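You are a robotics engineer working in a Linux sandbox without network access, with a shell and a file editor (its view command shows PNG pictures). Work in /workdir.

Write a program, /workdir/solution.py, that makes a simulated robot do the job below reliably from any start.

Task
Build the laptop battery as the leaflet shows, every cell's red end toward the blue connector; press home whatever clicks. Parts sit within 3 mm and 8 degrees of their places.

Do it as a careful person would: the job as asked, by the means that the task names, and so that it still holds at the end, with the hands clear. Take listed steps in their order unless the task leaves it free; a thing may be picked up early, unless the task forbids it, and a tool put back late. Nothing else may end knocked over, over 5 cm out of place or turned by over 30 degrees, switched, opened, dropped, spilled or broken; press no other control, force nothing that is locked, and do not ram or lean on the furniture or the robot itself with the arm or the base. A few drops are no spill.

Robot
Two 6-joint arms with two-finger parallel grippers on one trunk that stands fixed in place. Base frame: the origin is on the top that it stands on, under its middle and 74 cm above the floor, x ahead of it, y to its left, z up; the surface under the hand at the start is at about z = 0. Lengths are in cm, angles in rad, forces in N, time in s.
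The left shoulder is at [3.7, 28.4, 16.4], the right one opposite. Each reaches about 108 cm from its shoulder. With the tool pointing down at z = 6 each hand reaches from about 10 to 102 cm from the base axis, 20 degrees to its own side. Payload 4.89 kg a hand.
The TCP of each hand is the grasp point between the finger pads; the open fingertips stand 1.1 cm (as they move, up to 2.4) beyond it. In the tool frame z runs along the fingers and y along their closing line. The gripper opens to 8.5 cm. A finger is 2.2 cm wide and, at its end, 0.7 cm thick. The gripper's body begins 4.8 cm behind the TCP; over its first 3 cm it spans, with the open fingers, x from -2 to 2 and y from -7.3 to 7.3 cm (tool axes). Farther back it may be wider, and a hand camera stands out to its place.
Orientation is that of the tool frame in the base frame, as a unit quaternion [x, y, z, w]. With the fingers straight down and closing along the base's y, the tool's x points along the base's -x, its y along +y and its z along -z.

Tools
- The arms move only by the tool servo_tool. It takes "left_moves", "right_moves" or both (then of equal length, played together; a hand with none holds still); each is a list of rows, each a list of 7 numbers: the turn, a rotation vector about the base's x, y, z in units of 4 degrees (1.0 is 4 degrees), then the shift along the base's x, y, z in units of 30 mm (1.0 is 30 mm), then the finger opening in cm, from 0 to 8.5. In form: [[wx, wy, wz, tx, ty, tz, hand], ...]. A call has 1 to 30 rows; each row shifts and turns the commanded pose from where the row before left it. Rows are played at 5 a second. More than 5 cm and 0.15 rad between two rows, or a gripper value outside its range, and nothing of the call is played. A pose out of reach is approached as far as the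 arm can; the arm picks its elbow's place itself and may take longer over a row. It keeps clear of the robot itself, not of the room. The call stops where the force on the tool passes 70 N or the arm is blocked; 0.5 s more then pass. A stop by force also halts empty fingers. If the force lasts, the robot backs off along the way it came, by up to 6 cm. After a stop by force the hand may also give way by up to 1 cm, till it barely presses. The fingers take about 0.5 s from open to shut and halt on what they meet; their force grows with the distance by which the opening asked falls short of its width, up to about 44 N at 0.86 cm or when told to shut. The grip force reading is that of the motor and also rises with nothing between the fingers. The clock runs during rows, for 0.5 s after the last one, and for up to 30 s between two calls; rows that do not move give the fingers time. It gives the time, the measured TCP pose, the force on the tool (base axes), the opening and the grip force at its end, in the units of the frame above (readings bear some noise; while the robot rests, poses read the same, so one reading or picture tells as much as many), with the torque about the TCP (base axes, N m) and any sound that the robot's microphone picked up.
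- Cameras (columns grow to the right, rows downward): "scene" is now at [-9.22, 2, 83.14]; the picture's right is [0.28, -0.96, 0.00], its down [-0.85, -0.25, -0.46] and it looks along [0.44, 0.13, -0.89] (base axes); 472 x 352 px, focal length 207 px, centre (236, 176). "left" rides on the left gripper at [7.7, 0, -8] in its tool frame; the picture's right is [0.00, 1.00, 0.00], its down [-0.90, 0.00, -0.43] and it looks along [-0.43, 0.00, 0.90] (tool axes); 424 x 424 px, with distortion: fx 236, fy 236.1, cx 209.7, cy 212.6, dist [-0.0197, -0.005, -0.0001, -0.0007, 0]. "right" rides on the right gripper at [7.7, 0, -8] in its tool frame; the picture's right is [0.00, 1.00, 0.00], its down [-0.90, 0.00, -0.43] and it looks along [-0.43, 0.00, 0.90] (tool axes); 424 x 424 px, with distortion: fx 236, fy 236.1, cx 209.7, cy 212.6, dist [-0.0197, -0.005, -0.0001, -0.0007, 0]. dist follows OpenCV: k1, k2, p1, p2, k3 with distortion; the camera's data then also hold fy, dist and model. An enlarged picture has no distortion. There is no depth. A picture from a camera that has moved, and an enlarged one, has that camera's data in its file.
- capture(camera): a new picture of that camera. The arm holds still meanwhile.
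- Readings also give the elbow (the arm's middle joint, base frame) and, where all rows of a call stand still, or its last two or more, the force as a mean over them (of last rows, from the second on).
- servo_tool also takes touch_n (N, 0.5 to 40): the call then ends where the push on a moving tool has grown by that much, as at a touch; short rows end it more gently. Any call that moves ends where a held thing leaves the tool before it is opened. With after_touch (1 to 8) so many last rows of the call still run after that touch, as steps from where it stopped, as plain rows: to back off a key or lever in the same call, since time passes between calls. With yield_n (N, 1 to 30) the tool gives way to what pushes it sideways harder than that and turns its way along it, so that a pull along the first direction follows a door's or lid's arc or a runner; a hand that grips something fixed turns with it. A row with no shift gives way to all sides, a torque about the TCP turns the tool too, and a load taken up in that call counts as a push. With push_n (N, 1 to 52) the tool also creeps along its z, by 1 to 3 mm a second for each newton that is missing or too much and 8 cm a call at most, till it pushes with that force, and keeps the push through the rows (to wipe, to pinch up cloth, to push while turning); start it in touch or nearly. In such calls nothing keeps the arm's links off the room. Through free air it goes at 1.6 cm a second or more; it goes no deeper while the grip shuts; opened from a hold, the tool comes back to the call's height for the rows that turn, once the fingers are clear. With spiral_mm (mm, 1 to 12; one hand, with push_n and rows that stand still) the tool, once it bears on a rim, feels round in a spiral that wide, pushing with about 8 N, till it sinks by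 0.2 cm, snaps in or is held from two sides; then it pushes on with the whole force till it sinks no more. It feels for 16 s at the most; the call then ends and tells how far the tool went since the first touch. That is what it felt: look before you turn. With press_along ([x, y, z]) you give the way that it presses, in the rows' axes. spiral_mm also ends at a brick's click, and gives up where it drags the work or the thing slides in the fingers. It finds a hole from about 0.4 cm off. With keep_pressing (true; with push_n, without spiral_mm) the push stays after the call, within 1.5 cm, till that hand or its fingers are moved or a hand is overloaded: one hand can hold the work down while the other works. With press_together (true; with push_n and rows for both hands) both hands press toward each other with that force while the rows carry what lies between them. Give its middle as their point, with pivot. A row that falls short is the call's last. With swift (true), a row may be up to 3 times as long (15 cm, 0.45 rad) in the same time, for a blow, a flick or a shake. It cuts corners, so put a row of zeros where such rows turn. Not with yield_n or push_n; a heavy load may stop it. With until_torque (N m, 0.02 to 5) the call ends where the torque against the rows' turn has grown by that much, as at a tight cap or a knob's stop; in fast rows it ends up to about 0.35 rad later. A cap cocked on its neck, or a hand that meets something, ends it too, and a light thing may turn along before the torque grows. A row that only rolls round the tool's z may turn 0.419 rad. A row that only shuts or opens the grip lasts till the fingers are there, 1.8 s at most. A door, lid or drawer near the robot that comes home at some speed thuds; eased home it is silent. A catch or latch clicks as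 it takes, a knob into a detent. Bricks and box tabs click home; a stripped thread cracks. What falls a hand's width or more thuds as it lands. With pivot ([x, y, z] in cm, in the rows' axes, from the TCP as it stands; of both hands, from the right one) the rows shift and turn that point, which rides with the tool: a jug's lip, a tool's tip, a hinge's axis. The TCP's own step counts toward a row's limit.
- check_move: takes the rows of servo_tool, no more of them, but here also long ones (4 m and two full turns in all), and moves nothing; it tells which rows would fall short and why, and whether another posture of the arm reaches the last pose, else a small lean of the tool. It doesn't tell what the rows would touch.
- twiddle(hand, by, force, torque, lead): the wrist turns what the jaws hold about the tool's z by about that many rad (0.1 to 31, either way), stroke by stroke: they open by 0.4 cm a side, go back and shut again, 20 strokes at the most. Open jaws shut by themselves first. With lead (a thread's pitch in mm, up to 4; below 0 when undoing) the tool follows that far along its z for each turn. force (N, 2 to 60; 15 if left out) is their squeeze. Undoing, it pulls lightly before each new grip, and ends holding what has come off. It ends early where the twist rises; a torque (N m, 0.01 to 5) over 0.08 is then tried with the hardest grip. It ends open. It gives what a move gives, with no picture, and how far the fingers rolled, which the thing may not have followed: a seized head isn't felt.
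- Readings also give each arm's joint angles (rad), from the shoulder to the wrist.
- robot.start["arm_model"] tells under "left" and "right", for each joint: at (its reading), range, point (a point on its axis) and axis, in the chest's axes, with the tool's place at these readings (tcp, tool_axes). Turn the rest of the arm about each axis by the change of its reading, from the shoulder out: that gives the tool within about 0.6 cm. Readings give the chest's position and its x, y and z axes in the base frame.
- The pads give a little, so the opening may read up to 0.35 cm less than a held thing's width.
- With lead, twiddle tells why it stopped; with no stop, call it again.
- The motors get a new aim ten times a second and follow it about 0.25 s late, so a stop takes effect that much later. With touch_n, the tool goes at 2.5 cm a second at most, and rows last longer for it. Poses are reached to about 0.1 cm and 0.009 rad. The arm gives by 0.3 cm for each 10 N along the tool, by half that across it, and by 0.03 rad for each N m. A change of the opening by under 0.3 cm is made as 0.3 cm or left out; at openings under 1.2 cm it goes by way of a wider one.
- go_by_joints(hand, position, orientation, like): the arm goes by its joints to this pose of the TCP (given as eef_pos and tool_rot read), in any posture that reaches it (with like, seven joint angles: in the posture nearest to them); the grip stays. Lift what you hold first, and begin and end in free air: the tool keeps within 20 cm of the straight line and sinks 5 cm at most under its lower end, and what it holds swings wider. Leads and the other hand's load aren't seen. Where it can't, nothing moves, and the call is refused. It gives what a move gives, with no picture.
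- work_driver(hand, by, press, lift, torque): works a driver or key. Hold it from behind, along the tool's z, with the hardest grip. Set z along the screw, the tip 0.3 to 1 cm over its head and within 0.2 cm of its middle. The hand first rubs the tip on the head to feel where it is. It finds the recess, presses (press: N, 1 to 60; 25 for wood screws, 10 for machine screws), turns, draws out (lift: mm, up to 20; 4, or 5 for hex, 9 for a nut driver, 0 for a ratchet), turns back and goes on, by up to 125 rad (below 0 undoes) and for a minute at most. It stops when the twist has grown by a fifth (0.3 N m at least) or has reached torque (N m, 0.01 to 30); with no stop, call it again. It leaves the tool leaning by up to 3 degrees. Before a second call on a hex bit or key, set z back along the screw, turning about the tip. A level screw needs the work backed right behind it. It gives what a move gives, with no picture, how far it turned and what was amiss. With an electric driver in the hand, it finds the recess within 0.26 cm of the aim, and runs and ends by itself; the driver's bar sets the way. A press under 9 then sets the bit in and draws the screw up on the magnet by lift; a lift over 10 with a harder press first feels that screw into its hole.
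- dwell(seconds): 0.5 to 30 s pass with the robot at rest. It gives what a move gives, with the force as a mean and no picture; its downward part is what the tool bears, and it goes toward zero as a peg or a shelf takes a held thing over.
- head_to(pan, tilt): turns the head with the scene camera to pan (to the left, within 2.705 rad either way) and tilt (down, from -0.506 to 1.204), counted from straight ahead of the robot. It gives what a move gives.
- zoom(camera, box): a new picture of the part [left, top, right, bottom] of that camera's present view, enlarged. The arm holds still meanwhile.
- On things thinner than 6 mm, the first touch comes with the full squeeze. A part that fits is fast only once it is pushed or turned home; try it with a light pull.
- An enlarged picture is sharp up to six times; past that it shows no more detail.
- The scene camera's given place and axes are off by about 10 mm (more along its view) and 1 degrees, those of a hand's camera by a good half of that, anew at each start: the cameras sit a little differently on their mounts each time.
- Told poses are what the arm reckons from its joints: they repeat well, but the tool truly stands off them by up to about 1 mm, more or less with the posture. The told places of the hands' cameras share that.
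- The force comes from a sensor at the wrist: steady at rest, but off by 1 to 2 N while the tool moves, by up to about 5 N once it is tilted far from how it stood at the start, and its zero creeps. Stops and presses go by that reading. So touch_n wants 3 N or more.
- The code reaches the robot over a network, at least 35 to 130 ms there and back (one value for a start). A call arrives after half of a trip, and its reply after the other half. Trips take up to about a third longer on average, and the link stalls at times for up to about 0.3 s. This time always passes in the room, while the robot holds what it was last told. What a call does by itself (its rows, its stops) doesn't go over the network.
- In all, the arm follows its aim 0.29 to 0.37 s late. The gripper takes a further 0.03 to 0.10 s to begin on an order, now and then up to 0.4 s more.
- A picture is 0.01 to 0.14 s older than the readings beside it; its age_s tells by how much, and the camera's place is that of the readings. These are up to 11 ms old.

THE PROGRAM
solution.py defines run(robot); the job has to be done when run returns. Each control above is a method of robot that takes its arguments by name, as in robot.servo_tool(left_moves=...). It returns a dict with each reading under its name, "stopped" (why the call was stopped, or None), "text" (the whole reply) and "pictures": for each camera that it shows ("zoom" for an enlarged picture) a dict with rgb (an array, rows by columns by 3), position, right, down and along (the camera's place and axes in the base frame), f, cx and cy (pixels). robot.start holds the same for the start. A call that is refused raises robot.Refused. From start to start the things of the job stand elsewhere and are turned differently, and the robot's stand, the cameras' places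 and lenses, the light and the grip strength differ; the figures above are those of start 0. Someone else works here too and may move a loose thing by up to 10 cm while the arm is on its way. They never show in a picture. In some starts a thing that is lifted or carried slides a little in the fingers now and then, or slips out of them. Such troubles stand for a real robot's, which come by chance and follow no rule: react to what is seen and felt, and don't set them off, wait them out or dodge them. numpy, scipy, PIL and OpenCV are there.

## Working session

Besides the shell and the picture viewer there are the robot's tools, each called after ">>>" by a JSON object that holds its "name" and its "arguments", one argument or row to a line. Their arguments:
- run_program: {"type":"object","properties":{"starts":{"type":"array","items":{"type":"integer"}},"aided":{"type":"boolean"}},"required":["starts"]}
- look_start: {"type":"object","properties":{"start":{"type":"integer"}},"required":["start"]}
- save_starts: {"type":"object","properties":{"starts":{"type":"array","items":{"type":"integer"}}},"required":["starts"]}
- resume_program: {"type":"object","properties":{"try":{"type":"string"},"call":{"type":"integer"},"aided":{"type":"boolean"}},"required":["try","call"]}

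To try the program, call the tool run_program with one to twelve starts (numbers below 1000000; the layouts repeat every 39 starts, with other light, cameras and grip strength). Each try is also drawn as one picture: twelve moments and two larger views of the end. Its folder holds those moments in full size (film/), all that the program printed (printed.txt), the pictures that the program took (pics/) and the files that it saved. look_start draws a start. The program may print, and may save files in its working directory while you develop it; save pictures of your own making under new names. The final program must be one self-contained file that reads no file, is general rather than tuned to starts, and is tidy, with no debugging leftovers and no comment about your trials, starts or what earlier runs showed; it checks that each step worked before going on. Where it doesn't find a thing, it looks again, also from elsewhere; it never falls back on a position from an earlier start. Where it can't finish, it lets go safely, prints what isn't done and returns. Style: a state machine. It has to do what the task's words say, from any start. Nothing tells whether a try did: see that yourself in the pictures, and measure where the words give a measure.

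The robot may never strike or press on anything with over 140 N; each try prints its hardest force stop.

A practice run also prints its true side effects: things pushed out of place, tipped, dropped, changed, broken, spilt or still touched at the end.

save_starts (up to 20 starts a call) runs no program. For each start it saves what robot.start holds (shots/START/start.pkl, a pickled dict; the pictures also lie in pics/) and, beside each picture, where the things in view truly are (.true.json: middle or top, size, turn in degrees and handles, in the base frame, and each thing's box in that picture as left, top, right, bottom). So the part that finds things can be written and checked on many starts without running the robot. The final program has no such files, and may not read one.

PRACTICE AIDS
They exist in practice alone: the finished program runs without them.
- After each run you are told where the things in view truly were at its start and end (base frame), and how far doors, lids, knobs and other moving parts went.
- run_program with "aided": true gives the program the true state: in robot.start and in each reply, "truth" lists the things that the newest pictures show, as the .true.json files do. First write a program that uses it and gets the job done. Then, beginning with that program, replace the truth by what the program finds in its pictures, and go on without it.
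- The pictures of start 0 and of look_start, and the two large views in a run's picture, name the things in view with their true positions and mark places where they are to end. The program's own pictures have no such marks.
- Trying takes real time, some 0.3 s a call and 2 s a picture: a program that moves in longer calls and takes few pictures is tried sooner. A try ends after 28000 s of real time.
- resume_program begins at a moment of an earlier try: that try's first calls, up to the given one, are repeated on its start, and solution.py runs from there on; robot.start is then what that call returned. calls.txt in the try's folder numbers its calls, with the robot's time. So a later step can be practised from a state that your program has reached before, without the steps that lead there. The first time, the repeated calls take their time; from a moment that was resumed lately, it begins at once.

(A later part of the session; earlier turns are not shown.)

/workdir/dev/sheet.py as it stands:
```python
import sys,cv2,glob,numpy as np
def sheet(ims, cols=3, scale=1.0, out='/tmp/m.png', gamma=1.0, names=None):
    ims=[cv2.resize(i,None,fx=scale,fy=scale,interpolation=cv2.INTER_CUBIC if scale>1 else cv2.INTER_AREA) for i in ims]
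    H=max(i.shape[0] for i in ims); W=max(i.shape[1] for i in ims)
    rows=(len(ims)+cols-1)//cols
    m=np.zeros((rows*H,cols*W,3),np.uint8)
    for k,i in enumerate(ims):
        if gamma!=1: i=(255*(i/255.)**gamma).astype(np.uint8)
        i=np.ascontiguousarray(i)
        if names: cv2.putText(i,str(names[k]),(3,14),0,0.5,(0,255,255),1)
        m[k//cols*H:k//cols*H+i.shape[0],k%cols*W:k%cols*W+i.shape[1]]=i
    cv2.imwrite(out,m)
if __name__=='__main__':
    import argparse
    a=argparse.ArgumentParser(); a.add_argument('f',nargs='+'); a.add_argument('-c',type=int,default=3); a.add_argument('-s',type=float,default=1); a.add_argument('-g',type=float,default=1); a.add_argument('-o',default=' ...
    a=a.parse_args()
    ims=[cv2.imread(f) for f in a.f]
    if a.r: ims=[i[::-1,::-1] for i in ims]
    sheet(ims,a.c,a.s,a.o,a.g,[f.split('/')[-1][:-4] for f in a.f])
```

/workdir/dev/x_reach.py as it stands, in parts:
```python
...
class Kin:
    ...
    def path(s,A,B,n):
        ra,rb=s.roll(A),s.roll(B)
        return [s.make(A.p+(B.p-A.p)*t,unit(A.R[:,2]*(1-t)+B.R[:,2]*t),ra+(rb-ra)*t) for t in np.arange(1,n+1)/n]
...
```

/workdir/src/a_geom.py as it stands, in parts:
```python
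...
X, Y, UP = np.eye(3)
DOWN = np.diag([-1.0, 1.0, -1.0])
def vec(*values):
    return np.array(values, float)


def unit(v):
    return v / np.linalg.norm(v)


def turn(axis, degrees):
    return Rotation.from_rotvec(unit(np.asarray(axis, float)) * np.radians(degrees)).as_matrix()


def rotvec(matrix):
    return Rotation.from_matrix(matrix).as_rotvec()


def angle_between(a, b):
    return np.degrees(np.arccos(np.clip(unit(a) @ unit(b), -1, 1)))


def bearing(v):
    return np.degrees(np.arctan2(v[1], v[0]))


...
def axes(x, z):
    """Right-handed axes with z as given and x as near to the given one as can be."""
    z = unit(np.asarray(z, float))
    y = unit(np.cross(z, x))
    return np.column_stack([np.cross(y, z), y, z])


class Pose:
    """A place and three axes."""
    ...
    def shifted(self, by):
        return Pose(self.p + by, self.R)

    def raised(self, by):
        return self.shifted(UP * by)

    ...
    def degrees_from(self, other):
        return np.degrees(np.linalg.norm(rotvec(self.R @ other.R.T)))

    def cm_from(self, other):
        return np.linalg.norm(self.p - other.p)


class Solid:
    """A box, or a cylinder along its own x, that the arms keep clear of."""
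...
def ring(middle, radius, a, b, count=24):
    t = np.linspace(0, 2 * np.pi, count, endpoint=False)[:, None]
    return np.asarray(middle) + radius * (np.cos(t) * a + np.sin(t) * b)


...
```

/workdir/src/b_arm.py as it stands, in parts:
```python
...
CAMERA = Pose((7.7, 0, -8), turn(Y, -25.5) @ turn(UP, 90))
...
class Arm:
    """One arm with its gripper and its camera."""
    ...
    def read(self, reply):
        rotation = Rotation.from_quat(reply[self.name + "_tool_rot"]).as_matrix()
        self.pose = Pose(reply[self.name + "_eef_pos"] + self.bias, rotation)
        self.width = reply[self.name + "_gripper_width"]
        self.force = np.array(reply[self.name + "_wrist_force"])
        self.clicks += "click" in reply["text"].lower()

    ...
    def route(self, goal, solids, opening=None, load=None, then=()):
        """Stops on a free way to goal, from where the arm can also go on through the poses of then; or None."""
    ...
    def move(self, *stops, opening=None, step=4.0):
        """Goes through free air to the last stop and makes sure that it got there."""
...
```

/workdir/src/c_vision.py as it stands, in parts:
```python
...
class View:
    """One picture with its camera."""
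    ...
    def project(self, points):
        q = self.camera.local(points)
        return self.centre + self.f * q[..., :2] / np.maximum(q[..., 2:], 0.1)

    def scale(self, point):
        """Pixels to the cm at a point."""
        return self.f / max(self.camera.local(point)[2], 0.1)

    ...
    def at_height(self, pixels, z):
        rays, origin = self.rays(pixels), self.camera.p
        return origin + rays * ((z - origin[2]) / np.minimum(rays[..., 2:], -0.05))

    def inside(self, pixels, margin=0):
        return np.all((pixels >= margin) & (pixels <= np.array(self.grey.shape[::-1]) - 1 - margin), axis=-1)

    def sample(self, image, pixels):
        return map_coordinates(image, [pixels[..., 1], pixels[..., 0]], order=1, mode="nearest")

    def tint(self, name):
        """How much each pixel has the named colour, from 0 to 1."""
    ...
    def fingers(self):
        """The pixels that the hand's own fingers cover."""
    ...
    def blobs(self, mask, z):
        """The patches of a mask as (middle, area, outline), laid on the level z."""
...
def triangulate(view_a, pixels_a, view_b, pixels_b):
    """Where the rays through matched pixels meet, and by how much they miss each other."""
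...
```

```bash
cd /workdir; cat > src/d_shell.py <<'E'


# ---------------------------------------------------------------- the lower shell
# Its frame: the origin is under its middle, on the board; x runs toward the connector, y toward the
# protection board's channel, z up.

SHELL_SIZE = vec(24.16, 5.6, 1.0)
FLOOR = 0.2
MIDDLE_RIB = -0.23
ROWS = (0.87, -1.33)
SLOTS = (-11.30, -4.44, 2.42, 9.28)
BAYS = (-7.87, -1.01, 5.85)
PEGS = (-5.83, 1.03, 7.89)
CROSSES = np.array([(bay + 2.64, row, FLOOR) for bay in BAYS for row in ROWS])
BOARD_SIZE, BOARD_MIDDLE = vec(68, 27, 1.0), vec(0, 0.5, -0.5)


def flat_pose(p, yaw):
    return Pose(p, turn(UP, yaw))


def find_crosses(view, z):
    """The shell's rough pose from the red plus signs on its floor, and the pixel of each one that shows whole."""
    marks = []
    for middle, area, _ in view.blobs(view.tint("red") > 0.3, z):
        around = view.sample(view.tint("dark"), view.project(ring(middle, 0.6, X, Y, 12)))
        if 0.06 < area < 0.6 and np.median(around) > -1.0:
            marks.append(middle)
    marks, best, most = np.array(marks), None, 3.5
    for a in marks:
        for b in marks:
            if abs(np.linalg.norm(b - a) - (BAYS[1] - BAYS[0])) > 0.45:
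                continue
            rotation = turn(UP, bearing(b - a))
            for cross in CROSSES[:4]:
                pose = Pose(a - rotation @ cross, rotation)
                hits = np.linalg.norm(pose(CROSSES)[:, None] - marks, axis=2).min(axis=1) < 0.4
                ends = view.project(pose([(u, v, 0.5) for u in (-10.3, -10.8) for v in ROWS]))
                dark = view.inside(ends).all() and np.median(view.sample(view.tint("dark"), ends)) > -1.0
                if dark and hits.sum() > most:
                    best, most = pose, hits.sum()
    if best is None:
        return None, {}
    redness = np.maximum(view.rgb[..., 0] - view.rgb[..., 1] - 0.04, 0)
    rows, columns = np.indices(redness.shape)
    found = {}
    for index, cross in enumerate(best(CROSSES)):
        mark = marks[np.argmin(np.linalg.norm(marks - cross, axis=1))]
        pixel, radius = view.project(mark), 0.6 * view.scale(mark)
        if np.linalg.norm(mark - cross) < 0.4 and view.inside(pixel, radius):
            weights = redness * (np.hypot(columns - pixel[0], rows - pixel[1]) < radius)
            weights = np.minimum(weights, 0.6 * weights.max())
            pixel = vec((weights * columns).sum(), (weights * rows).sum()) / weights.sum()
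            arms = view.at_height(pixel, mark[2]) + 0.26 * np.array([best.R[:, 0], -best.R[:, 0], best.R[:, 1], -best.R[:, 1]])
            if view.sample(weights, view.project(arms)).min() > 0.6 * weights.max():
                found[index] = pixel
    return best, found


def solve_mount(arm, sightings, shell):
    """Finds how the camera really sits on the hand, and the shell's pose, from the crosses in several views."""
    def unpack(q):
        return (Pose(q[:3], Rotation.from_rotvec(q[3:6]).as_matrix()),
                Pose(shell.p + q[6:9], turn(UP, q[9]) @ shell.R))

    def misses(q):
        arm.mount, pose = unpack(q)
        seen = [(view.project(pose(CROSSES[i])) - pixel) / view.scale(pose(CROSSES[i]))
                for view, crosses in sightings for i, pixel in crosses.items()]
        return np.concatenate([np.ravel(seen), 0.02 * q[:3], 1.2 * q[3:6]])

    result = least_squares(misses, np.zeros(10), loss="soft_l1", f_scale=0.03, x_scale="jac")
    error = np.sqrt(np.mean(misses(result.x)[:-6] ** 2))
    return unpack(result.x)[1], error


LEAFLET_SIZE, LEAFLET_LEAN = vec(42, 33, 0.6), 54


def leaflet_pose(foot, yaw, lean=LEAFLET_LEAN):
    """The leaflet's frame: the origin in the middle of its lower edge, x along that edge, y up the sheet."""
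    return Pose(foot, turn(UP, yaw) @ turn(X, lean))


def find_leaflet(view_a, view_b, guess):
    """The leaflet's pose, from the print on it as seen from two places; None if too little of it shows."""
    per_cm = 6
    xs, ys = np.meshgrid(np.arange(-34, 34, 1 / per_cm), np.arange(-3, 30, 1 / per_cm))
    sheet = guess(np.dstack([xs, ys, 0 * xs]))
    images, usable = [], np.ones(xs.shape, bool)
    for view in (view_a, view_b):
        pixels = view.project(sheet)
        usable &= view.inside(pixels, 6) & (view.sample(cv2.dilate(view.fingers(), np.ones((15, 15))), pixels) < 0.5)
        grey = view.sample(view.grey, pixels)
        images.append(np.clip(128 + 200 * (grey / (cv2.GaussianBlur(grey, (0, 0), 12) + 0.02) - 1), 0, 255).astype(np.uint8))
    first = cv2.goodFeaturesToTrack(images[0], 500, 0.01, 5, mask=usable.astype(np.uint8))
    if first is None:
        return None
    second = cv2.calcOpticalFlowPyrLK(images[0], images[1], first, None, winSize=(15, 15), maxLevel=2)[0]
    pixels = [view.project(guess(np.column_stack([spots[:, 0] / per_cm + (-34, -3), np.zeros(len(spots))])))
              for view, spots in ((view_a, first), (view_b, second))]
    points, gaps = triangulate(view_a, pixels[0], view_b, pixels[1])
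    points = points[(gaps < 0.2) & (points[:, 2] > guess.p[2] + 1.5) & (np.abs(guess.local(points)[:, 2]) < 8)]
    if len(points) < 30:
        return None
    local = guess.local(points)
    terms = np.column_stack([np.ones(len(local)), local[:, 0], local[:, 1]])
    plane = vec(np.median(local[:, 2]), 0, 0)
    for softness in (1.0, 0.3, 0.1):
        plane = least_squares(lambda q: terms @ q - local[:, 2], plane, loss="cauchy", f_scale=softness).x
    on = points[np.abs(terms @ plane - local[:, 2]) < 0.3]
    if len(on) < 30:
        return None
    normal = guess.R @ unit(vec(-plane[1], -plane[2], 1))
    rotation = axes(np.cross(UP, normal), normal)
    along = np.sort(on @ rotation[:, 0])
    middle = on.mean(axis=0)
    middle = middle + rotation[:, 0] * ((along[1] + along[-2]) / 2 - middle @ rotation[:, 0])
    return Pose(middle + rotation[:, 1] * (guess.p[2] - middle[2]) / rotation[2, 1], rotation)
E
cat > dev/log.py <<'E'


# ======== dev logging
import pickle, time
np.set_printoptions(precision=2, suppress=True, linewidth=220)
LOG = []; TAG = ['']; TRUTH = [[]]; NOW = [0]
_snap = Arm.snap
def snap(self, target=None, field=None):
    robot = self.robot; orig = robot.zoom; got = {}
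    class P:
        def __getattr__(s, k): return getattr(robot, k)
        def zoom(s, **kw): got['r'] = orig(**kw); return got['r']
    self.robot = P()
    try: v = _snap(self, target, field)
    finally: self.robot = robot
    r = got['r']; TRUTH[0] = r.get('truth', []); pic = dict(r['pictures']['zoom'])
    v.index = len(LOG)
    LOG.append(dict(tag=TAG[0], arm=self.name, pic=pic, tool=(self.pose.p, self.pose.R), width=self.width, truth=TRUTH[0], target=target, bias=self.bias,
                    mount=(self.mount.p, self.mount.R), white=self.white))
    return v
Arm.snap = snap
def save(**kw): pickle.dump(dict(log=LOG, **kw), open('log.pkl', 'wb'))
E
cat > dev/x_survey.py <<'E'
def post(arm,y0):
    return Pose((36,y0+(27 if arm.side>0 else -35),42),turn(Y,8)@DOWN)
def viewpoint(target,distance,yaw,tilt,off):
    """tool pose whose camera sees target `off` degrees from the tool's axis"""
    R=turn(UP,yaw)@turn(Y,tilt)@DOWN
    ray=R@vec(-np.sin(np.radians(off)),0,np.cos(np.radians(off)))
    return Pose(target-distance*ray-R@CAMERA.p,R)
def run(robot):
    t0=time.time()
    L,R=Arm(robot,'left'),Arm(robot,'right'); out={}
    for a in (L,R):
        a.move(a.aim.raised(max(0,38-a.aim.p[2])),post(a,10))
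    TAG[0]='whole'; v=L.snap(); R.snap()
    cands=[m for m,area,o in v.blobs((v.tint('dark')>-0.8)&(v.fingers()<0.5),1.8) if 50<area<330 and 15<m[0]<55]
    print('dark',cands)
    shell=None
    for m in sorted(cands,key=lambda m:m[0]):
        TAG[0]='seek'; shell,cr=find_crosses(L.snap(m,30),1.2)
        if shell: break
    print('shell',shell.p,bearing(shell.R[:,0]),len(cr))
    solids=[Solid(Pose((30,0,-5)),(200,200,10)),Solid(shell.shifted(UP),(68,27,3)),Solid(leaflet_pose(shell((0,16.5,-1)),bearing(shell.R[:,0]))@Pose((0,16.5,-0.3)),(60,33,0.6))]
    def go(a,goal):
        st=a.route(goal,solids)
        if st is None: print('no route',a.name,goal.p); return False
        a.move(*st); return True
    for a in (L,R): go(a,post(a,shell.p[1]))
    for a in (R,L):
        S=[]; C=shell(CROSSES.mean(0)-X*1.5); yaw0=bearing(shell.R[:,1])
        for yaw,tilt,d,off in ((90,-18,24,18),(90,20,21,12),(0,10,30,12),(-90,20,21,12),(-90,-18,24,18)):
            if go(a,viewpoint(C,d,yaw0+yaw,tilt,off)):
                TAG[0]='cal'; v=a.snap(C,23); p,cr=find_crosses(v,shell.p[2]+FLOOR); S.append((v,cr)); print(a.name,yaw,tilt,sorted(cr),a.bias*10)
        shell,err=solve_mount(a,S,shell); out[a.name]=(a.mount.p,a.mount.R,shell.p,shell.R)
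        print(a.name,'mount',a.mount.p,np.degrees(rotvec(a.mount.R)),'shell',shell.p,round(bearing(shell.R[:,0]),2),'err',round(err,3),flush=True)
        if a is R:
            V=[]
            for du in (-8,8):
                go(a,Pose(shell((du,3,26)),turn(UP,yaw0)@turn(Y,-8)@DOWN)); TAG[0]='leaflet'; V.append(a.snap())
            lf=find_leaflet(*V,leaflet_pose(shell((2,17.5,-1)),bearing(shell.R[:,0])))
            if lf: print('leaflet',lf.p,lf((0,16.4,0)),bearing(lf.R[:,0]),angle_between(lf.R[:,2],UP))
        for du in (-8,8):
            go(a,viewpoint(shell.p,22,yaw0,0,8)); TAG[0]='shell'; a.snap(shell((du,0,0.5)),12)
        go(a,post(a,shell.p[1]))
    seen={}
    for a in (L,R):
        for du in (12,36):
            TAG[0]='wide'; a.snap(shell((-a.side*du,3,0)),44)
            for t in TRUTH[0]: seen[(t['name'],tuple(t['centre']))]=t
    count={}
    for t in sorted(seen.values(),key=lambda t:-t['centre'][1]):
        n=t['name']; c=np.array(t['centre'])
        if not any(k in n for k in('green','fuse','connector','clamp','plate','protection','upper')): continue
        count[n]=count.get(n,0)+1
        if count[n]>(3 if 'green' in n else 1): continue
        a=L if 'green' in n else R
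        if a is R and L.station!='post': go(L,post(L,shell.p[1])); L.station='post'
        big=26 if 'upper' in n else 14 if 'prot' in n else 9
        for d,off,dy in ((20+big/2-4.5,6,0),(17,28,7 if 'plate' in n else 0)):
            if 'upper' in n and off>10: continue
            if go(a,viewpoint(c+Y*dy,d,0,0,off)): TAG[0]=n; a.snap(c,big)
    save(out=out); print('real',time.time()-t0)
E
cat src/a_geom.py src/b_arm.py src/c_vision.py src/d_shell.py dev/log.py dev/x_survey.py > solution.py; python3 -c "import ast;ast.parse(open('solution.py').read())"
```

```text
(no output)
```

>>> {"name": "run_program", "arguments": {
  "starts": [0,4,12,17],
  "aided": true
}}

```text
start 0: the program ran to its end; ended at 110 s after 130 calls; force stops 0; side effects: none; picture: runs/016_start0/film.png
truly, at the start (base frame, cm): green battery cell middle [22.8, 23.7, 1.9], turned 90.0 degrees; green battery cell middle [42.9, 32.9, 1.9], turned 113.0 degrees; green battery cell middle [28.2, 23.7, 1.9], turned -90.0 degrees; green battery cell middle [22.6, 34.4, 2.1], turned -61.0 degrees; green battery cell middle [33.6, 23.7, 1.9], turned -90.0 degrees; protection board middle [21.8, 5.5, 2.0], turned -90.0 degrees; cell clamp middle [31.5, -12.5, 2.0], turned -82.0 degrees; cell clamp middle [31.5, -17.7, 2.0], turned -100.0 degrees; cell clamp middle [31.5, -22.9, 2.0], turned -86.0 degrees; connector block middle [42.4, -8.7, 1.6], turned 77.0 degrees; thermal fuse middle [42.3, -28.1, 1.4], turned -35.0 degrees; upper battery shell middle [39.5, 5.5, 1.8], turned -90.0 degrees; battery leaflet middle [56.2, 3.6, 13.3], turned -91.0 degrees; lower battery shell middle [29.8, 5.5, 2.2], turned -90.0 degrees; grey job board middle [30.3, 5.5,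 1.0], turned -90.0 degrees; orange cloth middle [28.8, -53.1, 1.7], its own corners [[26.4, -49.2, 0.1], [21.1, -56.9, 0.3], [31.8, -61.6, 0.1], [39.6, -44.0, 0.1]], 29% lying open
truly, at the end (base frame, cm): green battery cell middle [26.5, 47.6, 0.9], turned -158.0 degrees; green battery cell middle [22.8, 23.7, 1.9], turned 90.0 degrees; green battery cell middle [42.9, 32.9, 1.9], turned 113.0 degrees; green battery cell middle [28.2, 23.7, 1.9], turned -90.0 degrees; green battery cell middle [22.6, 34.4, 2.1], turned -61.0 degrees; green battery cell middle [33.6, 23.7, 1.9], turned -90.0 degrees; protection board middle [21.8, 5.5, 2.0], turned -90.0 degrees; cell clamp middle [31.5, -12.5, 2.0], turned -82.0 degrees; cell clamp middle [31.5, -17.7, 2.0], turned -100.0 degrees; cell clamp middle [31.5, -22.9, 2.0], turned -86.0 degrees; connector block middle [42.4, -8.7, 1.6], turned 77.0 degrees; thermal fuse middle [42.3, -28.1, 1.4], turned -35.0 degrees; upper battery shell middle [39.5, 5.5, 1.8], turned -90.0 degrees; orange cloth middle [28.8, -53.1, 1.7], its own corners [[26.4, -49.2, 0.1], [21.1, -56.9, 0.3], [31.8, -61.6, 0.1], [39.6, -44.0, 0.1]], 29% lying open; battery leaflet middle [56.2, 3.6, 13.3], turned -91.0 degrees; grey job board middle [30.3, 5.5, 1.0], turned -90.0 degrees
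dark [array([30.09,  6.06,  1.8 ]), array([39.51,  4.19,  1.8 ])]
shell [30.15  5.95  1.  ] -90.47197632362591 6
right 90 -18 [0, 1, 2, 3, 4, 5] [-0.47  1.06 -0.56]
right 90 20 [0, 1, 2, 3, 4, 5] [-0.28  0.78 -0.37]
right 0 10 [0, 1, 2, 3, 4, 5] [-0.24  0.78 -0.44]
right -90 20 [0, 1, 2, 3, 4, 5] [-0.18  0.76 -0.53]
right -90 -18 [0, 1, 2, 3] [-0.44  0.87 -0.63]
right mount [0.52 0.26 0.31] [ 0.08  0.15 -0.22] shell [29.79  5.5   0.99] -89.59 err 1.715
leaflet [46.33  2.92 -0.01] [54.53  2.83 14.2 ] -90.66122024561638 60.01637378496811
left 90 -18 [0, 1, 2, 3, 4, 5] [-0.69  0.06  0.34]
left 90 20 [0, 1, 2, 3, 4, 5] [-0.25 -0.22  0.43]
left 0 10 [0, 1, 2, 3, 4, 5] [-0.24 -0.14  0.36]
left -90 20 [0, 1, 2, 3, 4, 5] [-0.4  -0.16  0.44]
left -90 -18 [0, 1, 2, 3, 4, 5] [-0.33 -0.23  0.27]
left mount [ 0.1  -0.46 -0.67] [ 0.17  0.09 -0.95] shell [29.71  5.4   1.07] -89.58 err 0.009
no route left [22.32 34.4   9.11]
real 88.633296251297

start 4: the program ran to its end; ended at 119 s after 131 calls; force stops 0; side effects: none; picture: runs/016_start4/film.png
truly, at the start (base frame, cm): green battery cell middle [47.5, 42.0, 1.9], turned -177.0 degrees; green battery cell middle [46.2, 31.8, 1.9], turned 160.0 degrees; green battery cell middle [42.2, 27.0, 1.9], turned -14.0 degrees; cell clamp middle [36.5, -7.5, 2.0], turned -82.0 degrees; cell clamp middle [36.5, -12.7, 2.0], turned -100.0 degrees; cell clamp middle [36.5, -17.9, 2.0], turned -86.0 degrees; connector block middle [50.5, -4.6, 1.1], turned -10.0 degrees; thermal fuse middle [55.5, -13.9, 0.4], turned -20.0 degrees; upper battery shell middle [44.5, 10.5, 1.8], turned -90.0 degrees; battery leaflet middle [61.3, 10.5, 13.3], turned -90.0 degrees; orange cloth middle [33.8, -48.1, 1.7],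 its own corners [[31.4, -44.2, 0.1], [26.1, -51.9, 0.3], [36.8, -56.6, 0.1], [44.6, -39.0, 0.1]], 29% lying open; lower battery shell middle [34.8, 10.5, 2.2], turned -90.0 degrees; grey job board middle [35.3, 10.5, 1.0], turned -90.0 degrees
truly, at the end (base frame, cm): green battery cell middle [47.5, 42.0, 1.9], turned -177.0 degrees; green battery cell middle [46.2, 31.8, 1.9], turned 160.0 degrees; green battery cell middle [42.2, 27.0, 1.9], turned -14.0 degrees; connector block middle [50.5, -4.6, 1.1], turned -10.0 degrees; thermal fuse middle [50.7, -16.7, 0.4], turned -21.0 degrees; upper battery shell middle [44.5, 10.5, 1.8], turned -90.0 degrees; battery leaflet middle [62.2, 9.5, 13.3], turned -81.0 degrees; grey job board middle [35.3, 10.5, 1.0], turned -90.0 degrees; lower battery shell middle [34.8, 10.5, 2.2], turned -90.0 degrees; orange cloth middle [33.8, -48.1, 1.7], its own corners [[31.4, -44.2, 0.1], [26.1, -51.9, 0.3], [36.8, -56.6, 0.1], [44.6, -39.0, 0.1]], 29% lying open
dark [array([35.26,  9.1 ,  1.8 ]), array([44.99,  7.52,  1.8 ])]
shell [35.31  8.98  1.  ] -89.4816518484526 6
right 90 -18 [0, 1, 2, 3, 4, 5] [-0.47 -0.37 -0.53]
right 90 20 [0, 1, 2, 3] [-0.37 -0.98 -0.51]
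right 0 10 [0, 1, 2, 3] [-0.15 -0.51 -0.61]
right -90 20 [0, 1, 2, 3] [-0.42 -1.   -0.3 ]
right -90 -18 [0, 1, 2, 3] [-0.19 -0.78 -1.15]
right mount [-3.58  8.04 -2.15] [17.46 11.78  4.36] shell [33.99  7.07  9.07] -88.74 err 3.505
left 90 -18 [] [0.39 0.14 0.6 ]
left 90 20 [] [ 0.23 -0.04  0.19]
left 0 10 [] [0.5  0.06 0.39]
left -90 20 [] [ 0.37 -0.13  0.46]
left -90 -18 [] [ 0.5  -0.    0.58]
  return _methods._mean(a, axis=axis, dtype=dtype,
  ret = ret.dtype.type(ret / rcount)
left mount [0. 0. 0.] [0. 0. 0.] shell [33.99  7.07  9.07] -88.74 err nan
real 97.53463864326477

start 12: the program ran to its end; ended at 99 s after 124 calls; force stops 0; side effects: none; picture: runs/016_start12/film.png
truly, at the start (base frame, cm): green battery cell middle [38.5, 31.5, 2.0], turned 109.0 degrees; green battery cell middle [47.4, 42.3, 1.9], turned -33.0 degrees; green battery cell middle [44.2, 28.5, 1.9], turned 96.0 degrees; connector block middle [48.2, -7.0, 1.6], turned -33.0 degrees; thermal fuse middle [41.6, -26.7, 0.4], turned -171.0 degrees; upper battery shell middle [46.0, 10.7, 1.8], turned 93.0 degrees; battery leaflet middle [62.0, 12.4, 13.3], turned -87.0 degrees; lower battery shell middle [34.8, 10.5, 2.2], turned -90.0 degrees; grey job board middle [35.3, 10.5, 1.0], turned -90.0 degrees
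truly, at the end (base frame, cm): contact plate middle [28.3, -18.4, 1.9], turned -90.0 degrees; green battery cell middle [38.5, 31.5, 2.0], turned 109.0 degrees; green battery cell middle [47.4, 42.3, 1.9], turned -33.0 degrees; green battery cell middle [44.2, 28.5, 1.9], turned 96.0 degrees; cell clamp middle [36.5, -12.7, 2.0], turned -100.0 degrees; cell clamp middle [36.5, -17.9, 2.0], turned -86.0 degrees; connector block middle [48.2, -7.0, 1.6], turned -33.0 degrees; thermal fuse middle [41.6, -26.7, 0.4], turned -171.0 degrees; upper battery shell middle [46.0, 10.7, 1.8], turned 93.0 degrees; orange cloth middle [33.8, -48.1, 1.7], its own corners [[31.4, -44.2, 0.1], [26.1, -51.9, 0.3], [36.8, -56.6, 0.1], [44.6, -39.0, 0.1]], 29% lying open; lower battery shell middle [34.8, 10.5, 2.2], turned -90.0 degrees; grey job board middle [35.3, 10.5, 1.0], turned -90.0 degrees; grey job board middle [44.8, -33.8, -34.7], turned -90.0 degrees; battery leaflet middle [62.0, 12.4, 13.3], turned -87.0 degrees
dark [array([34.12, 10.67,  1.8 ]), array([44.87, 13.17,  1.8 ])]
shell [34.15 10.55  1.  ] -90.05267739341507 6
right 90 -18 [0, 1, 2, 3, 4, 5] [-0.08 -0.57 -0.43]
right 90 20 [0, 1, 2, 3, 4, 5] [-0.21 -0.68 -0.31]
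right 0 10 [0, 1, 2, 3, 4, 5] [-0.14 -0.97 -0.64]
right -90 20 [0, 1, 2, 3, 4, 5] [-0.19 -1.06 -0.56]
right -90 -18 [1, 2, 3] [ 0.06 -0.72 -0.47]
right mount [ 0.25 -0.37 -0.27] [-0.11 -0.03  0.67] shell [34.8  10.32  0.88] -90.28 err 0.3
leaflet [52.07 11.07 -0.12] [60.26 11.42 14.09] -87.54921775681235 60.01801307753812
left 90 -18 [0, 1, 2, 3, 4, 5] [0.22 0.18 0.55]
left 90 20 [0, 1, 2, 3, 4, 5] [0.21 0.26 0.15]
left 0 10 [0, 1, 2, 3] [ 0.58 -0.02  0.04]
left -90 20 [0, 1, 2, 3] [ 0.15 -0.33  0.23]
left -90 -18 [0, 1, 2, 3] [ 0.16 -0.07  0.38]
left mount [-5.52 -6.25  1.81] [-10.15  17.64  11.01] shell [33.6   8.23  0.71] -97.14 err 3.554
no route left [19.92 47.3   7.91]
no route left [22.92 36.    8.91]
real 83.41851425170898

start 17: the program ran to its end; ended at 107 s after 127 calls; force stops 0; side effects: none; picture: runs/016_start17/film.png
truly, at the start (base frame, cm): green battery cell middle [18.9, 31.7, 1.9], turned -90.0 degrees; green battery cell middle [42.9, 32.1, 1.9], turned -1.0 degrees; green battery cell middle [24.6, 35.6, 1.9], turned 71.0 degrees; green battery cell middle [30.0, 26.3, 2.2], turned -168.0 degrees; green battery cell middle [34.4, 40.2, 1.7], turned -114.0 degrees; green battery cell middle [40.7, 26.4, 1.9], turned 132.0 degrees; protection board middle [21.8, 5.5, 2.0], turned -90.0 degrees; connector block middle [44.8, 7.1, 1.1], turned 1.0 degrees; thermal fuse middle [49.7, -23.5, 0.4], turned 98.0 degrees; upper battery shell middle [39.5, 5.5, 1.8], turned -90.0 degrees; battery leaflet middle [57.3, 2.0, 13.3], turned -90.0 degrees; lower battery shell middle [29.8, 5.5, 2.2], turned -90.0 degrees; grey job board middle [30.3, 5.5, 1.0], turned -90.0 degrees
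truly, at the end (base frame, cm): green battery cell middle [18.9, 31.7, 1.9], turned -90.0 degrees; green battery cell middle [42.9, 32.1, 1.9], turned -1.0 degrees; green battery cell middle [24.6, 35.6, 1.9], turned 71.0 degrees; green battery cell middle [30.0, 26.3, 2.2], turned -168.0 degrees; green battery cell middle [34.4, 40.2, 1.7], turned -114.0 degrees; green battery cell middle [40.7, 26.4, 1.9], turned 132.0 degrees; protection board middle [21.8, 5.5, 2.0], turned -90.0 degrees; connector block middle [44.8, 7.1, 1.1], turned 1.0 degrees; thermal fuse middle [49.7, -23.5, 0.4], turned 98.0 degrees; upper battery shell middle [39.5, 5.5, 1.8], turned -90.0 degrees; battery leaflet middle [58.7, 1.5, 13.3], turned -87.0 degrees; grey job board middle [30.3, 5.5, 1.0], turned -90.0 degrees; lower battery shell middle [29.8, 5.5, 2.2], turned -90.0 degrees; orange cloth middle [28.8, -53.1, 1.7], its own corners [[26.4, -49.2, 0.1], [21.1, -56.9, 0.3], [31.8, -61.6, 0.1], [39.6, -44.0, 0.1]], 29% lying open
dark [array([30.2 ,  6.26,  1.8 ]), array([39.57,  4.26,  1.8 ])]
shell [30.29  6.06  1.  ] -89.48691459562777 6
right 90 -18 [0, 1, 2, 3, 4, 5] [ 1.13 -0.17 -0.63]
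right 90 20 [0, 1, 2, 3, 4, 5] [ 1.34 -0.27 -0.77]
right 0 10 [0, 1, 2, 3, 4, 5] [ 1.06 -0.17 -0.74]
right -90 20 [0, 1, 2, 3, 4, 5] [ 1.12  0.01 -0.5 ]
right -90 -18 [0, 1, 2, 3, 4, 5] [ 1.31 -0.37 -0.55]
right mount [-0.1  -0.2   0.23] [-0.11  0.19  0.69] shell [29.88  5.31  0.94] -90.48 err 0.007
leaflet [47.39  4.62 -0.06] [55.72  4.5  14.07] -90.86754241093631 59.49547027534734
left 90 -18 [0, 1, 2, 3, 4, 5] [-0.53  0.87  0.55]
left 90 20 [0, 1, 2, 3, 4, 5] [-0.24  0.37  0.49]
left 0 10 [0, 1, 2, 3, 4, 5] [-0.14  0.79  0.46]
left -90 20 [0, 1, 2, 3, 4, 5] [-0.08  0.52  0.33]
left -90 -18 [0, 1, 2, 3] [0.35 0.39 0.53]
left mount [-0.1  -0.21 -0.25] [-0.07 -0.67  0.61] shell [29.77  5.38  1.02] -90.33 err 1.706
no route left [24.32 35.6   8.91]
real 86.53123068809509
```

```bash
cd /workdir; cat > dev/off.py <<'E'
"""offline helpers: load logs as Views"""
import sys,pickle,glob
sys.path.insert(0,'/workdir/dev')
from sheet import sheet
for f in sorted(glob.glob('/workdir/src/*.py')): exec(compile(open(f).read(),f,'exec'))
np.set_printoptions(precision=2,suppress=True,linewidth=220)
class FakeArm:
    def __init__(s,name): s.name=name; s.mount=Pose((0,0,0)); s.white=None
def load(run,final_mount=True):
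    D=pickle.load(open(f'/workdir/runs/{run}/log.pkl','rb')); arms={n:FakeArm(n) for n in('left','right')}; V=[]
    for l in D['log']:
        a=arms[l['arm']]; a.pose=Pose(*l['tool']); a.width=l['width']; a.white=l['white']; a.mount=Pose(*l['mount'])
        v=View(l['pic'],a); v.tag=l['tag']; v.truth=l['truth']; v.target=l['target']; v.raw=l['pic']['rgb']; v.index=len(V); V.append(v)
    return D,arms,V
def draw(v,kind=None,pose=None,img=None,col=(0,255,255)):
    if img is None: img=np.ascontiguousarray(v.raw[:,:,::-1])
    if kind is not None:
        for pts,t,s in kind.outlines(v,pose):
            h=cv2.convexHull((v.project(pose(pts))*16).astype(np.int32)); cv2.polylines(img,[h],True,col,1,cv2.LINE_AA,4)
    return img
def show(ims,cols=4,scale=0.8,names=None,gamma=1): sheet([i[::-1,::-1] for i in ims],cols,scale,names=names,gamma=gamma)
E
python3 - <<'E'
exec(open('/workdir/dev/off.py').read())
D,A,V=load('016_start4')
c=[v for v in V if v.tag=='cal'][:5]+[v for v in V if v.tag=='leaflet'][:1]
D,A,V=load('016_start17')
c+=[v for v in V if v.tag=='leaflet']
show([draw(v) for v in c],4,0.8)
E
```

```text
(no output)
```

View /tmp/m.png

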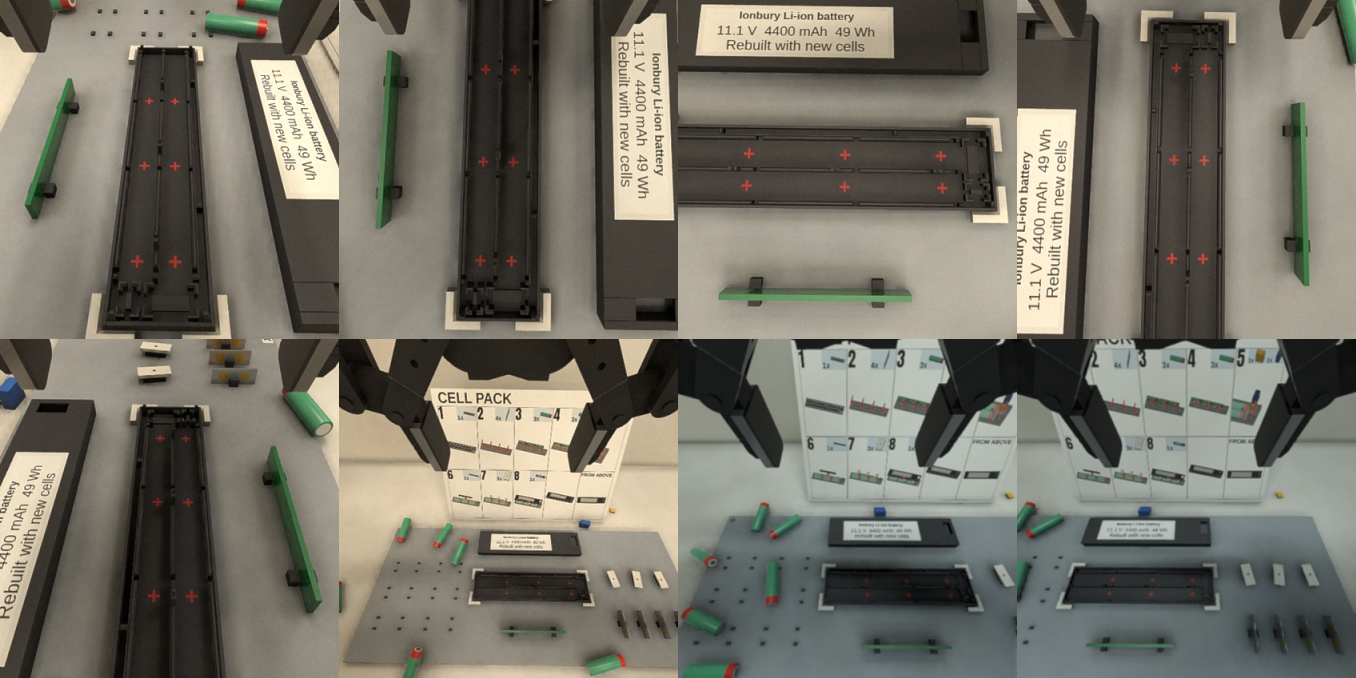

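```bash
cd /workdir; python3 - <<'E'
import re
s=open('src/d_shell.py').read()
s=s.replace('def find_crosses(view, z):','def find_crosses(view, z, guess=None):')
s=s.replace('''                ends = view.project(pose([(u, v, 0.5) for u in (-10.3, -10.8) for v in ROWS]))
                dark = view.inside(ends).all() and np.median(view.sample(view.tint("dark"), ends)) > -1.0
                if dark and hits.sum() > most:
                    best, most = pose, hits.sum()
''','''                if guess is None:
                    ends = view.project(pose([(u, v, 0.5) for u in (-10.3, -10.8) for v in ROWS]))
                    likely = hits.sum() > 4 and np.median(view.sample(view.tint("dark"), ends)) > -1.0
                else:
                    likely = pose.cm_from(guess) < 3.3 and pose.degrees_from(guess) < 15
                if likely and hits.sum() > most:
                    best, most = pose, hits.sum()
''')
s=s.replace('vec(42, 33, 0.6), 54','vec(42, 31, 0.6), 60')
open('src/d_shell.py','w').write(s)
E
cat > dev/recal.py <<'E'
exec(open('/workdir/dev/off.py').read())
def recal(run,quiet=False):
    D,A,V=load(run); out={}
    for a in A.values(): a.mount=Pose((0,0,0))
    sh=find_crosses([v for v in V if v.tag=='seek'][-1],1.2)[0]
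    for n in('right','left'):
        S=[(v,find_crosses(v,1.2,sh)[1]) for v in V if v.tag=='cal' and v.arm.name==n]
        if sum(len(s[1]) for s in S)<12: continue
        p,err=solve_mount(A[n],S,sh); out[n]=p
        if not quiet: print(run,n,[len(s[1]) for s in S],A[n].mount.p,np.degrees(rotvec(A[n].mount.R)),p.p,round(bearing(p.R[:,0]),2),round(err,3))
    return A,V,out
E
python3 - <<'E'
exec(open('/workdir/dev/recal.py').read())
ims=[]
for s in (0,4,12,17):
    A,V,sh=recal(f'016_start{s}'); shell=sh['right']
    L=[v for v in V if v.tag=='leaflet']
    lf=find_leaflet(*L,leaflet_pose(shell((2,17.5,-1)),bearing(shell.R[:,0])))
    print(lf.p,angle_between(lf.R[:,2],UP),bearing(lf.R[:,0]),[t['centre'] for t in L[0].truth if 'leaflet' in t['name']])
    xs,ys=np.meshgrid(np.arange(-30,30,.1),np.arange(18,-2,-.1))
    for v in L[:1]:
        g=v.sample(v.grey,v.project(lf(np.dstack([xs,ys,0*xs])))); ims.append(cv2.cvtColor((np.clip(g/np.percentile(g,98),0,1)*255).astype(np.uint8),cv2.COLOR_GRAY2BGR))
sheet(ims,2,1.1)
E
```

```text
016_start0 right [6, 6, 6, 6, 6] [0.51 0.28 0.32] [ 0.12  0.18 -0.23] [29.36  2.24  0.98] 90.44 0.007
016_start0 left [6, 6, 6, 6, 6] [ 0.1  -0.46 -0.67] [ 0.17  0.09 -0.95] [29.27  2.14  1.07] 90.42 0.009Traceback (most recent call last):
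  File "<stdin>", line 7, in <module>
AttributeError: 'NoneType' object has no attribute 'p'
```

View /tmp/m.png

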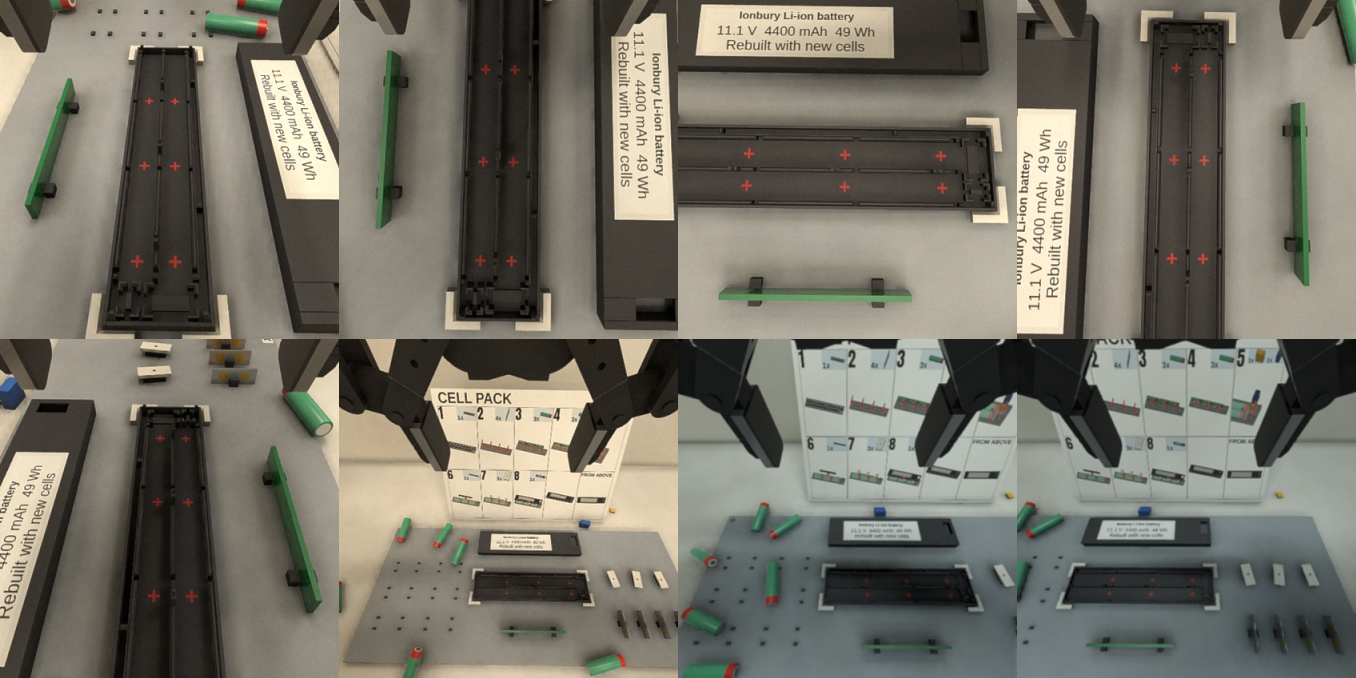

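```bash
cd /workdir; python3 - <<'E'
s=open('src/d_shell.py').read()
a=s.index('                if guess is None:\n'); b=s.index('    if best is None:')
s=s[:a]+'''                blank_end = view.project(pose([(u, v, 0.5) for u in (-10.3, -10.8, -11.3) for v in ROWS]))
                merit = hits.sum() - np.median(view.sample(view.value, blank_end))
                likely = hits.sum() > 4 if guess is None else pose.cm_from(guess) < 3.3 and pose.degrees_from(guess) < 15
                if likely and merit > most:
                    best, most = pose, merit
'''+s[b:]
s=s.replace('np.array(marks), None, 3.5','np.array(marks), None, 3.0')
s=s.replace('''        around = view.sample(view.tint("dark"), view.project(ring(middle, 0.6, X, Y, 12)))
        if 0.06 < area < 0.6 and np.median(around) > -1.0:
            marks.append(middle)
''','''        if 0.06 < area < 0.6:
            marks.append(middle)
''')
open('src/d_shell.py','w').write(s)
E
cat > /tmp/t.py <<'E'
exec(open('/workdir/dev/recal.py').read())
ims=[]
for s in (0,4,12,17):
    A,V,sh=recal(f'016_start{s}'); shell=sh['right']
    L=[v for v in V if v.tag=='leaflet']
    lf=find_leaflet(*L,leaflet_pose(shell((2,17.5,-1)),bearing(shell.R[:,0])))
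    if lf is None: print('none'); continue
    print(lf.p,angle_between(lf.R[:,2],UP),bearing(lf.R[:,0]),[t['centre'] for t in L[0].truth if 'leaflet' in t['name']])
    xs,ys=np.meshgrid(np.arange(-30,30,.1),np.arange(18,-2,-.1))
    for v in L[:1]:
        g=v.sample(v.grey,v.project(lf(np.dstack([xs,ys,0*xs])))); ims.append(cv2.cvtColor((np.clip(g/np.percentile(g,98),0,1)*255).astype(np.uint8),cv2.COLOR_GRAY2BGR))
sheet(ims,2,1.1)
E
python3 /tmp/t.py
```

```text
016_start0 right [6, 6, 6, 6, 6] [0.51 0.28 0.32] [ 0.12  0.18 -0.23] [29.79  5.5   0.98] -89.56 0.007
016_start0 left [6, 6, 6, 6, 6] [ 0.1  -0.46 -0.67] [ 0.17  0.09 -0.95] [29.71  5.4   1.07] -89.58 0.009
[46.35  2.6  -0.02] 60.17094597478325 -90.75160827971095 [[56.2, 3.6, 13.3]]
016_start4 right [6, 6, 6, 6, 6] [-0.09 -0.37 -1.12] [-0.63 -0.26 -0.98] [34.8  10.35  0.99] -89.51 0.011
016_start4 left [6, 6, 6, 6, 4] [ 0.35 -0.14  0.95] [0.38 0.24 0.69] [34.84 10.38  1.1 ] -90.14 0.005
[51.45 10.01 -0.01] 60.35275878429879 -89.16376753907811 []
016_start12 right [6, 6, 6, 6, 5] [ 0.26 -0.35 -0.26] [-0.07 -0.05  0.63] [34.8  10.32  0.88] -90.23 0.015
016_start12 left [6, 6, 6, 6, 6] [-0.25  0.08  0.34] [-0.5  -0.18  0.2 ] [34.82 10.39  1.01] -90.36 0.004
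[52.12 11.02 -0.12] 60.16811598230602 -87.57863890602866 [[62.0, 12.4, 13.3]]
016_start17 right [6, 6, 6, 6, 6] [-0.1  -0.2   0.23] [-0.11  0.19  0.69] [29.88  5.31  0.94] -90.48 0.007
016_start17 left [6, 6, 6, 6, 6] [-0.08 -0.17 -0.28] [ 0.01 -0.72  0.62] [29.77  5.37  1.05] -90.37 0.01
[47.44  5.29 -0.06] 59.6235805194837 -90.81613219731794 [[57.3, 2.0, 13.3]]
```

View /tmp/m.png

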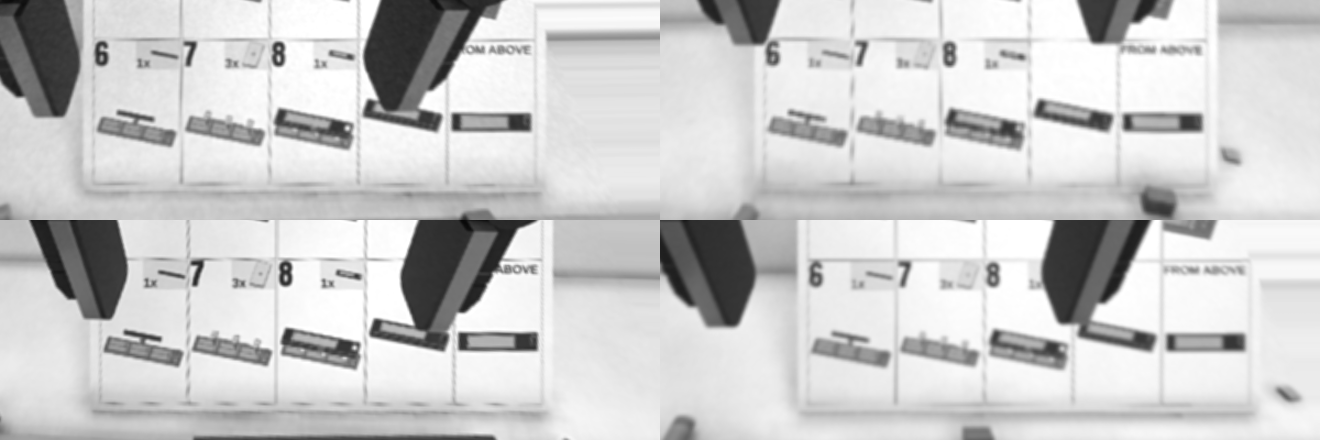

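```bash
cd /workdir; python3 - <<'E'
s=open('src/d_shell.py').read()
a=s.index('    along = np.sort(on @ rotation[:, 0])')
s=s[:a]+'''    middle = on.mean(axis=0)
    leaflet = Pose(middle + rotation[:, 1] * (guess.p[2] - middle[2]) / rotation[2, 1], rotation)
    xs, ys = np.meshgrid(np.arange(-32, 32, 0.2), np.arange(5, 7, 0.2))
    row = np.maximum(*(view.sample(view.grey, view.project(leaflet(np.dstack([xs, ys, 0 * xs])))) for view in (view_a, view_b)))
    drawn = np.mean(row < 0.7 * np.percentile(row, 80), axis=0)
    cover = [drawn[np.abs(xs[0] - x) < 19.8].sum() - drawn[np.abs(np.abs(xs[0] - x) - 21.3) < 1.5].sum() for x in xs[0]]
    return leaflet.shifted(rotation[:, 0] * xs[0][np.array(cover) > max(cover) - 0.5].mean())
'''
open('src/d_shell.py','w').write(s)
E
python3 /tmp/t.py | grep -v start; python3 - <<'E'
exec(open('/workdir/dev/recal.py').read())
A,V,sh=recal('016_start17',1)
c=[v for v in V if v.tag not in('cal','seek','leaflet','whole')]
print([v.tag for v in c])
show([draw(v) for v in c],6,0.55,names=[v.tag[:8]+str(v.index) for v in c])
E
```

```text
[46.37  4.03 -0.02] 60.17094597478325 -90.75160827971095 [[56.2, 3.6, 13.3]]
[51.44 10.42 -0.01] 60.35275878429879 -89.16376753907811 []
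[52.08 11.86 -0.12] 60.16811598230602 -87.57863890602866 [[62.0, 12.4, 13.3]]
[47.39  1.79 -0.06] 59.6235805194837 -90.81613219731794 [[57.3, 2.0, 13.3]]
['shell', 'shell', 'shell', 'shell', 'wide', 'wide', 'wide', 'wide', 'green battery cell', 'green battery cell', 'green battery cell', 'green battery cell', 'green battery cell', 'connector block', 'connector block', 'protection board', 'protection board', 'upper battery shell', 'contact plate', 'contact plate', 'cell clamp', 'cell clamp', 'thermal fuse', 'thermal fuse']
```

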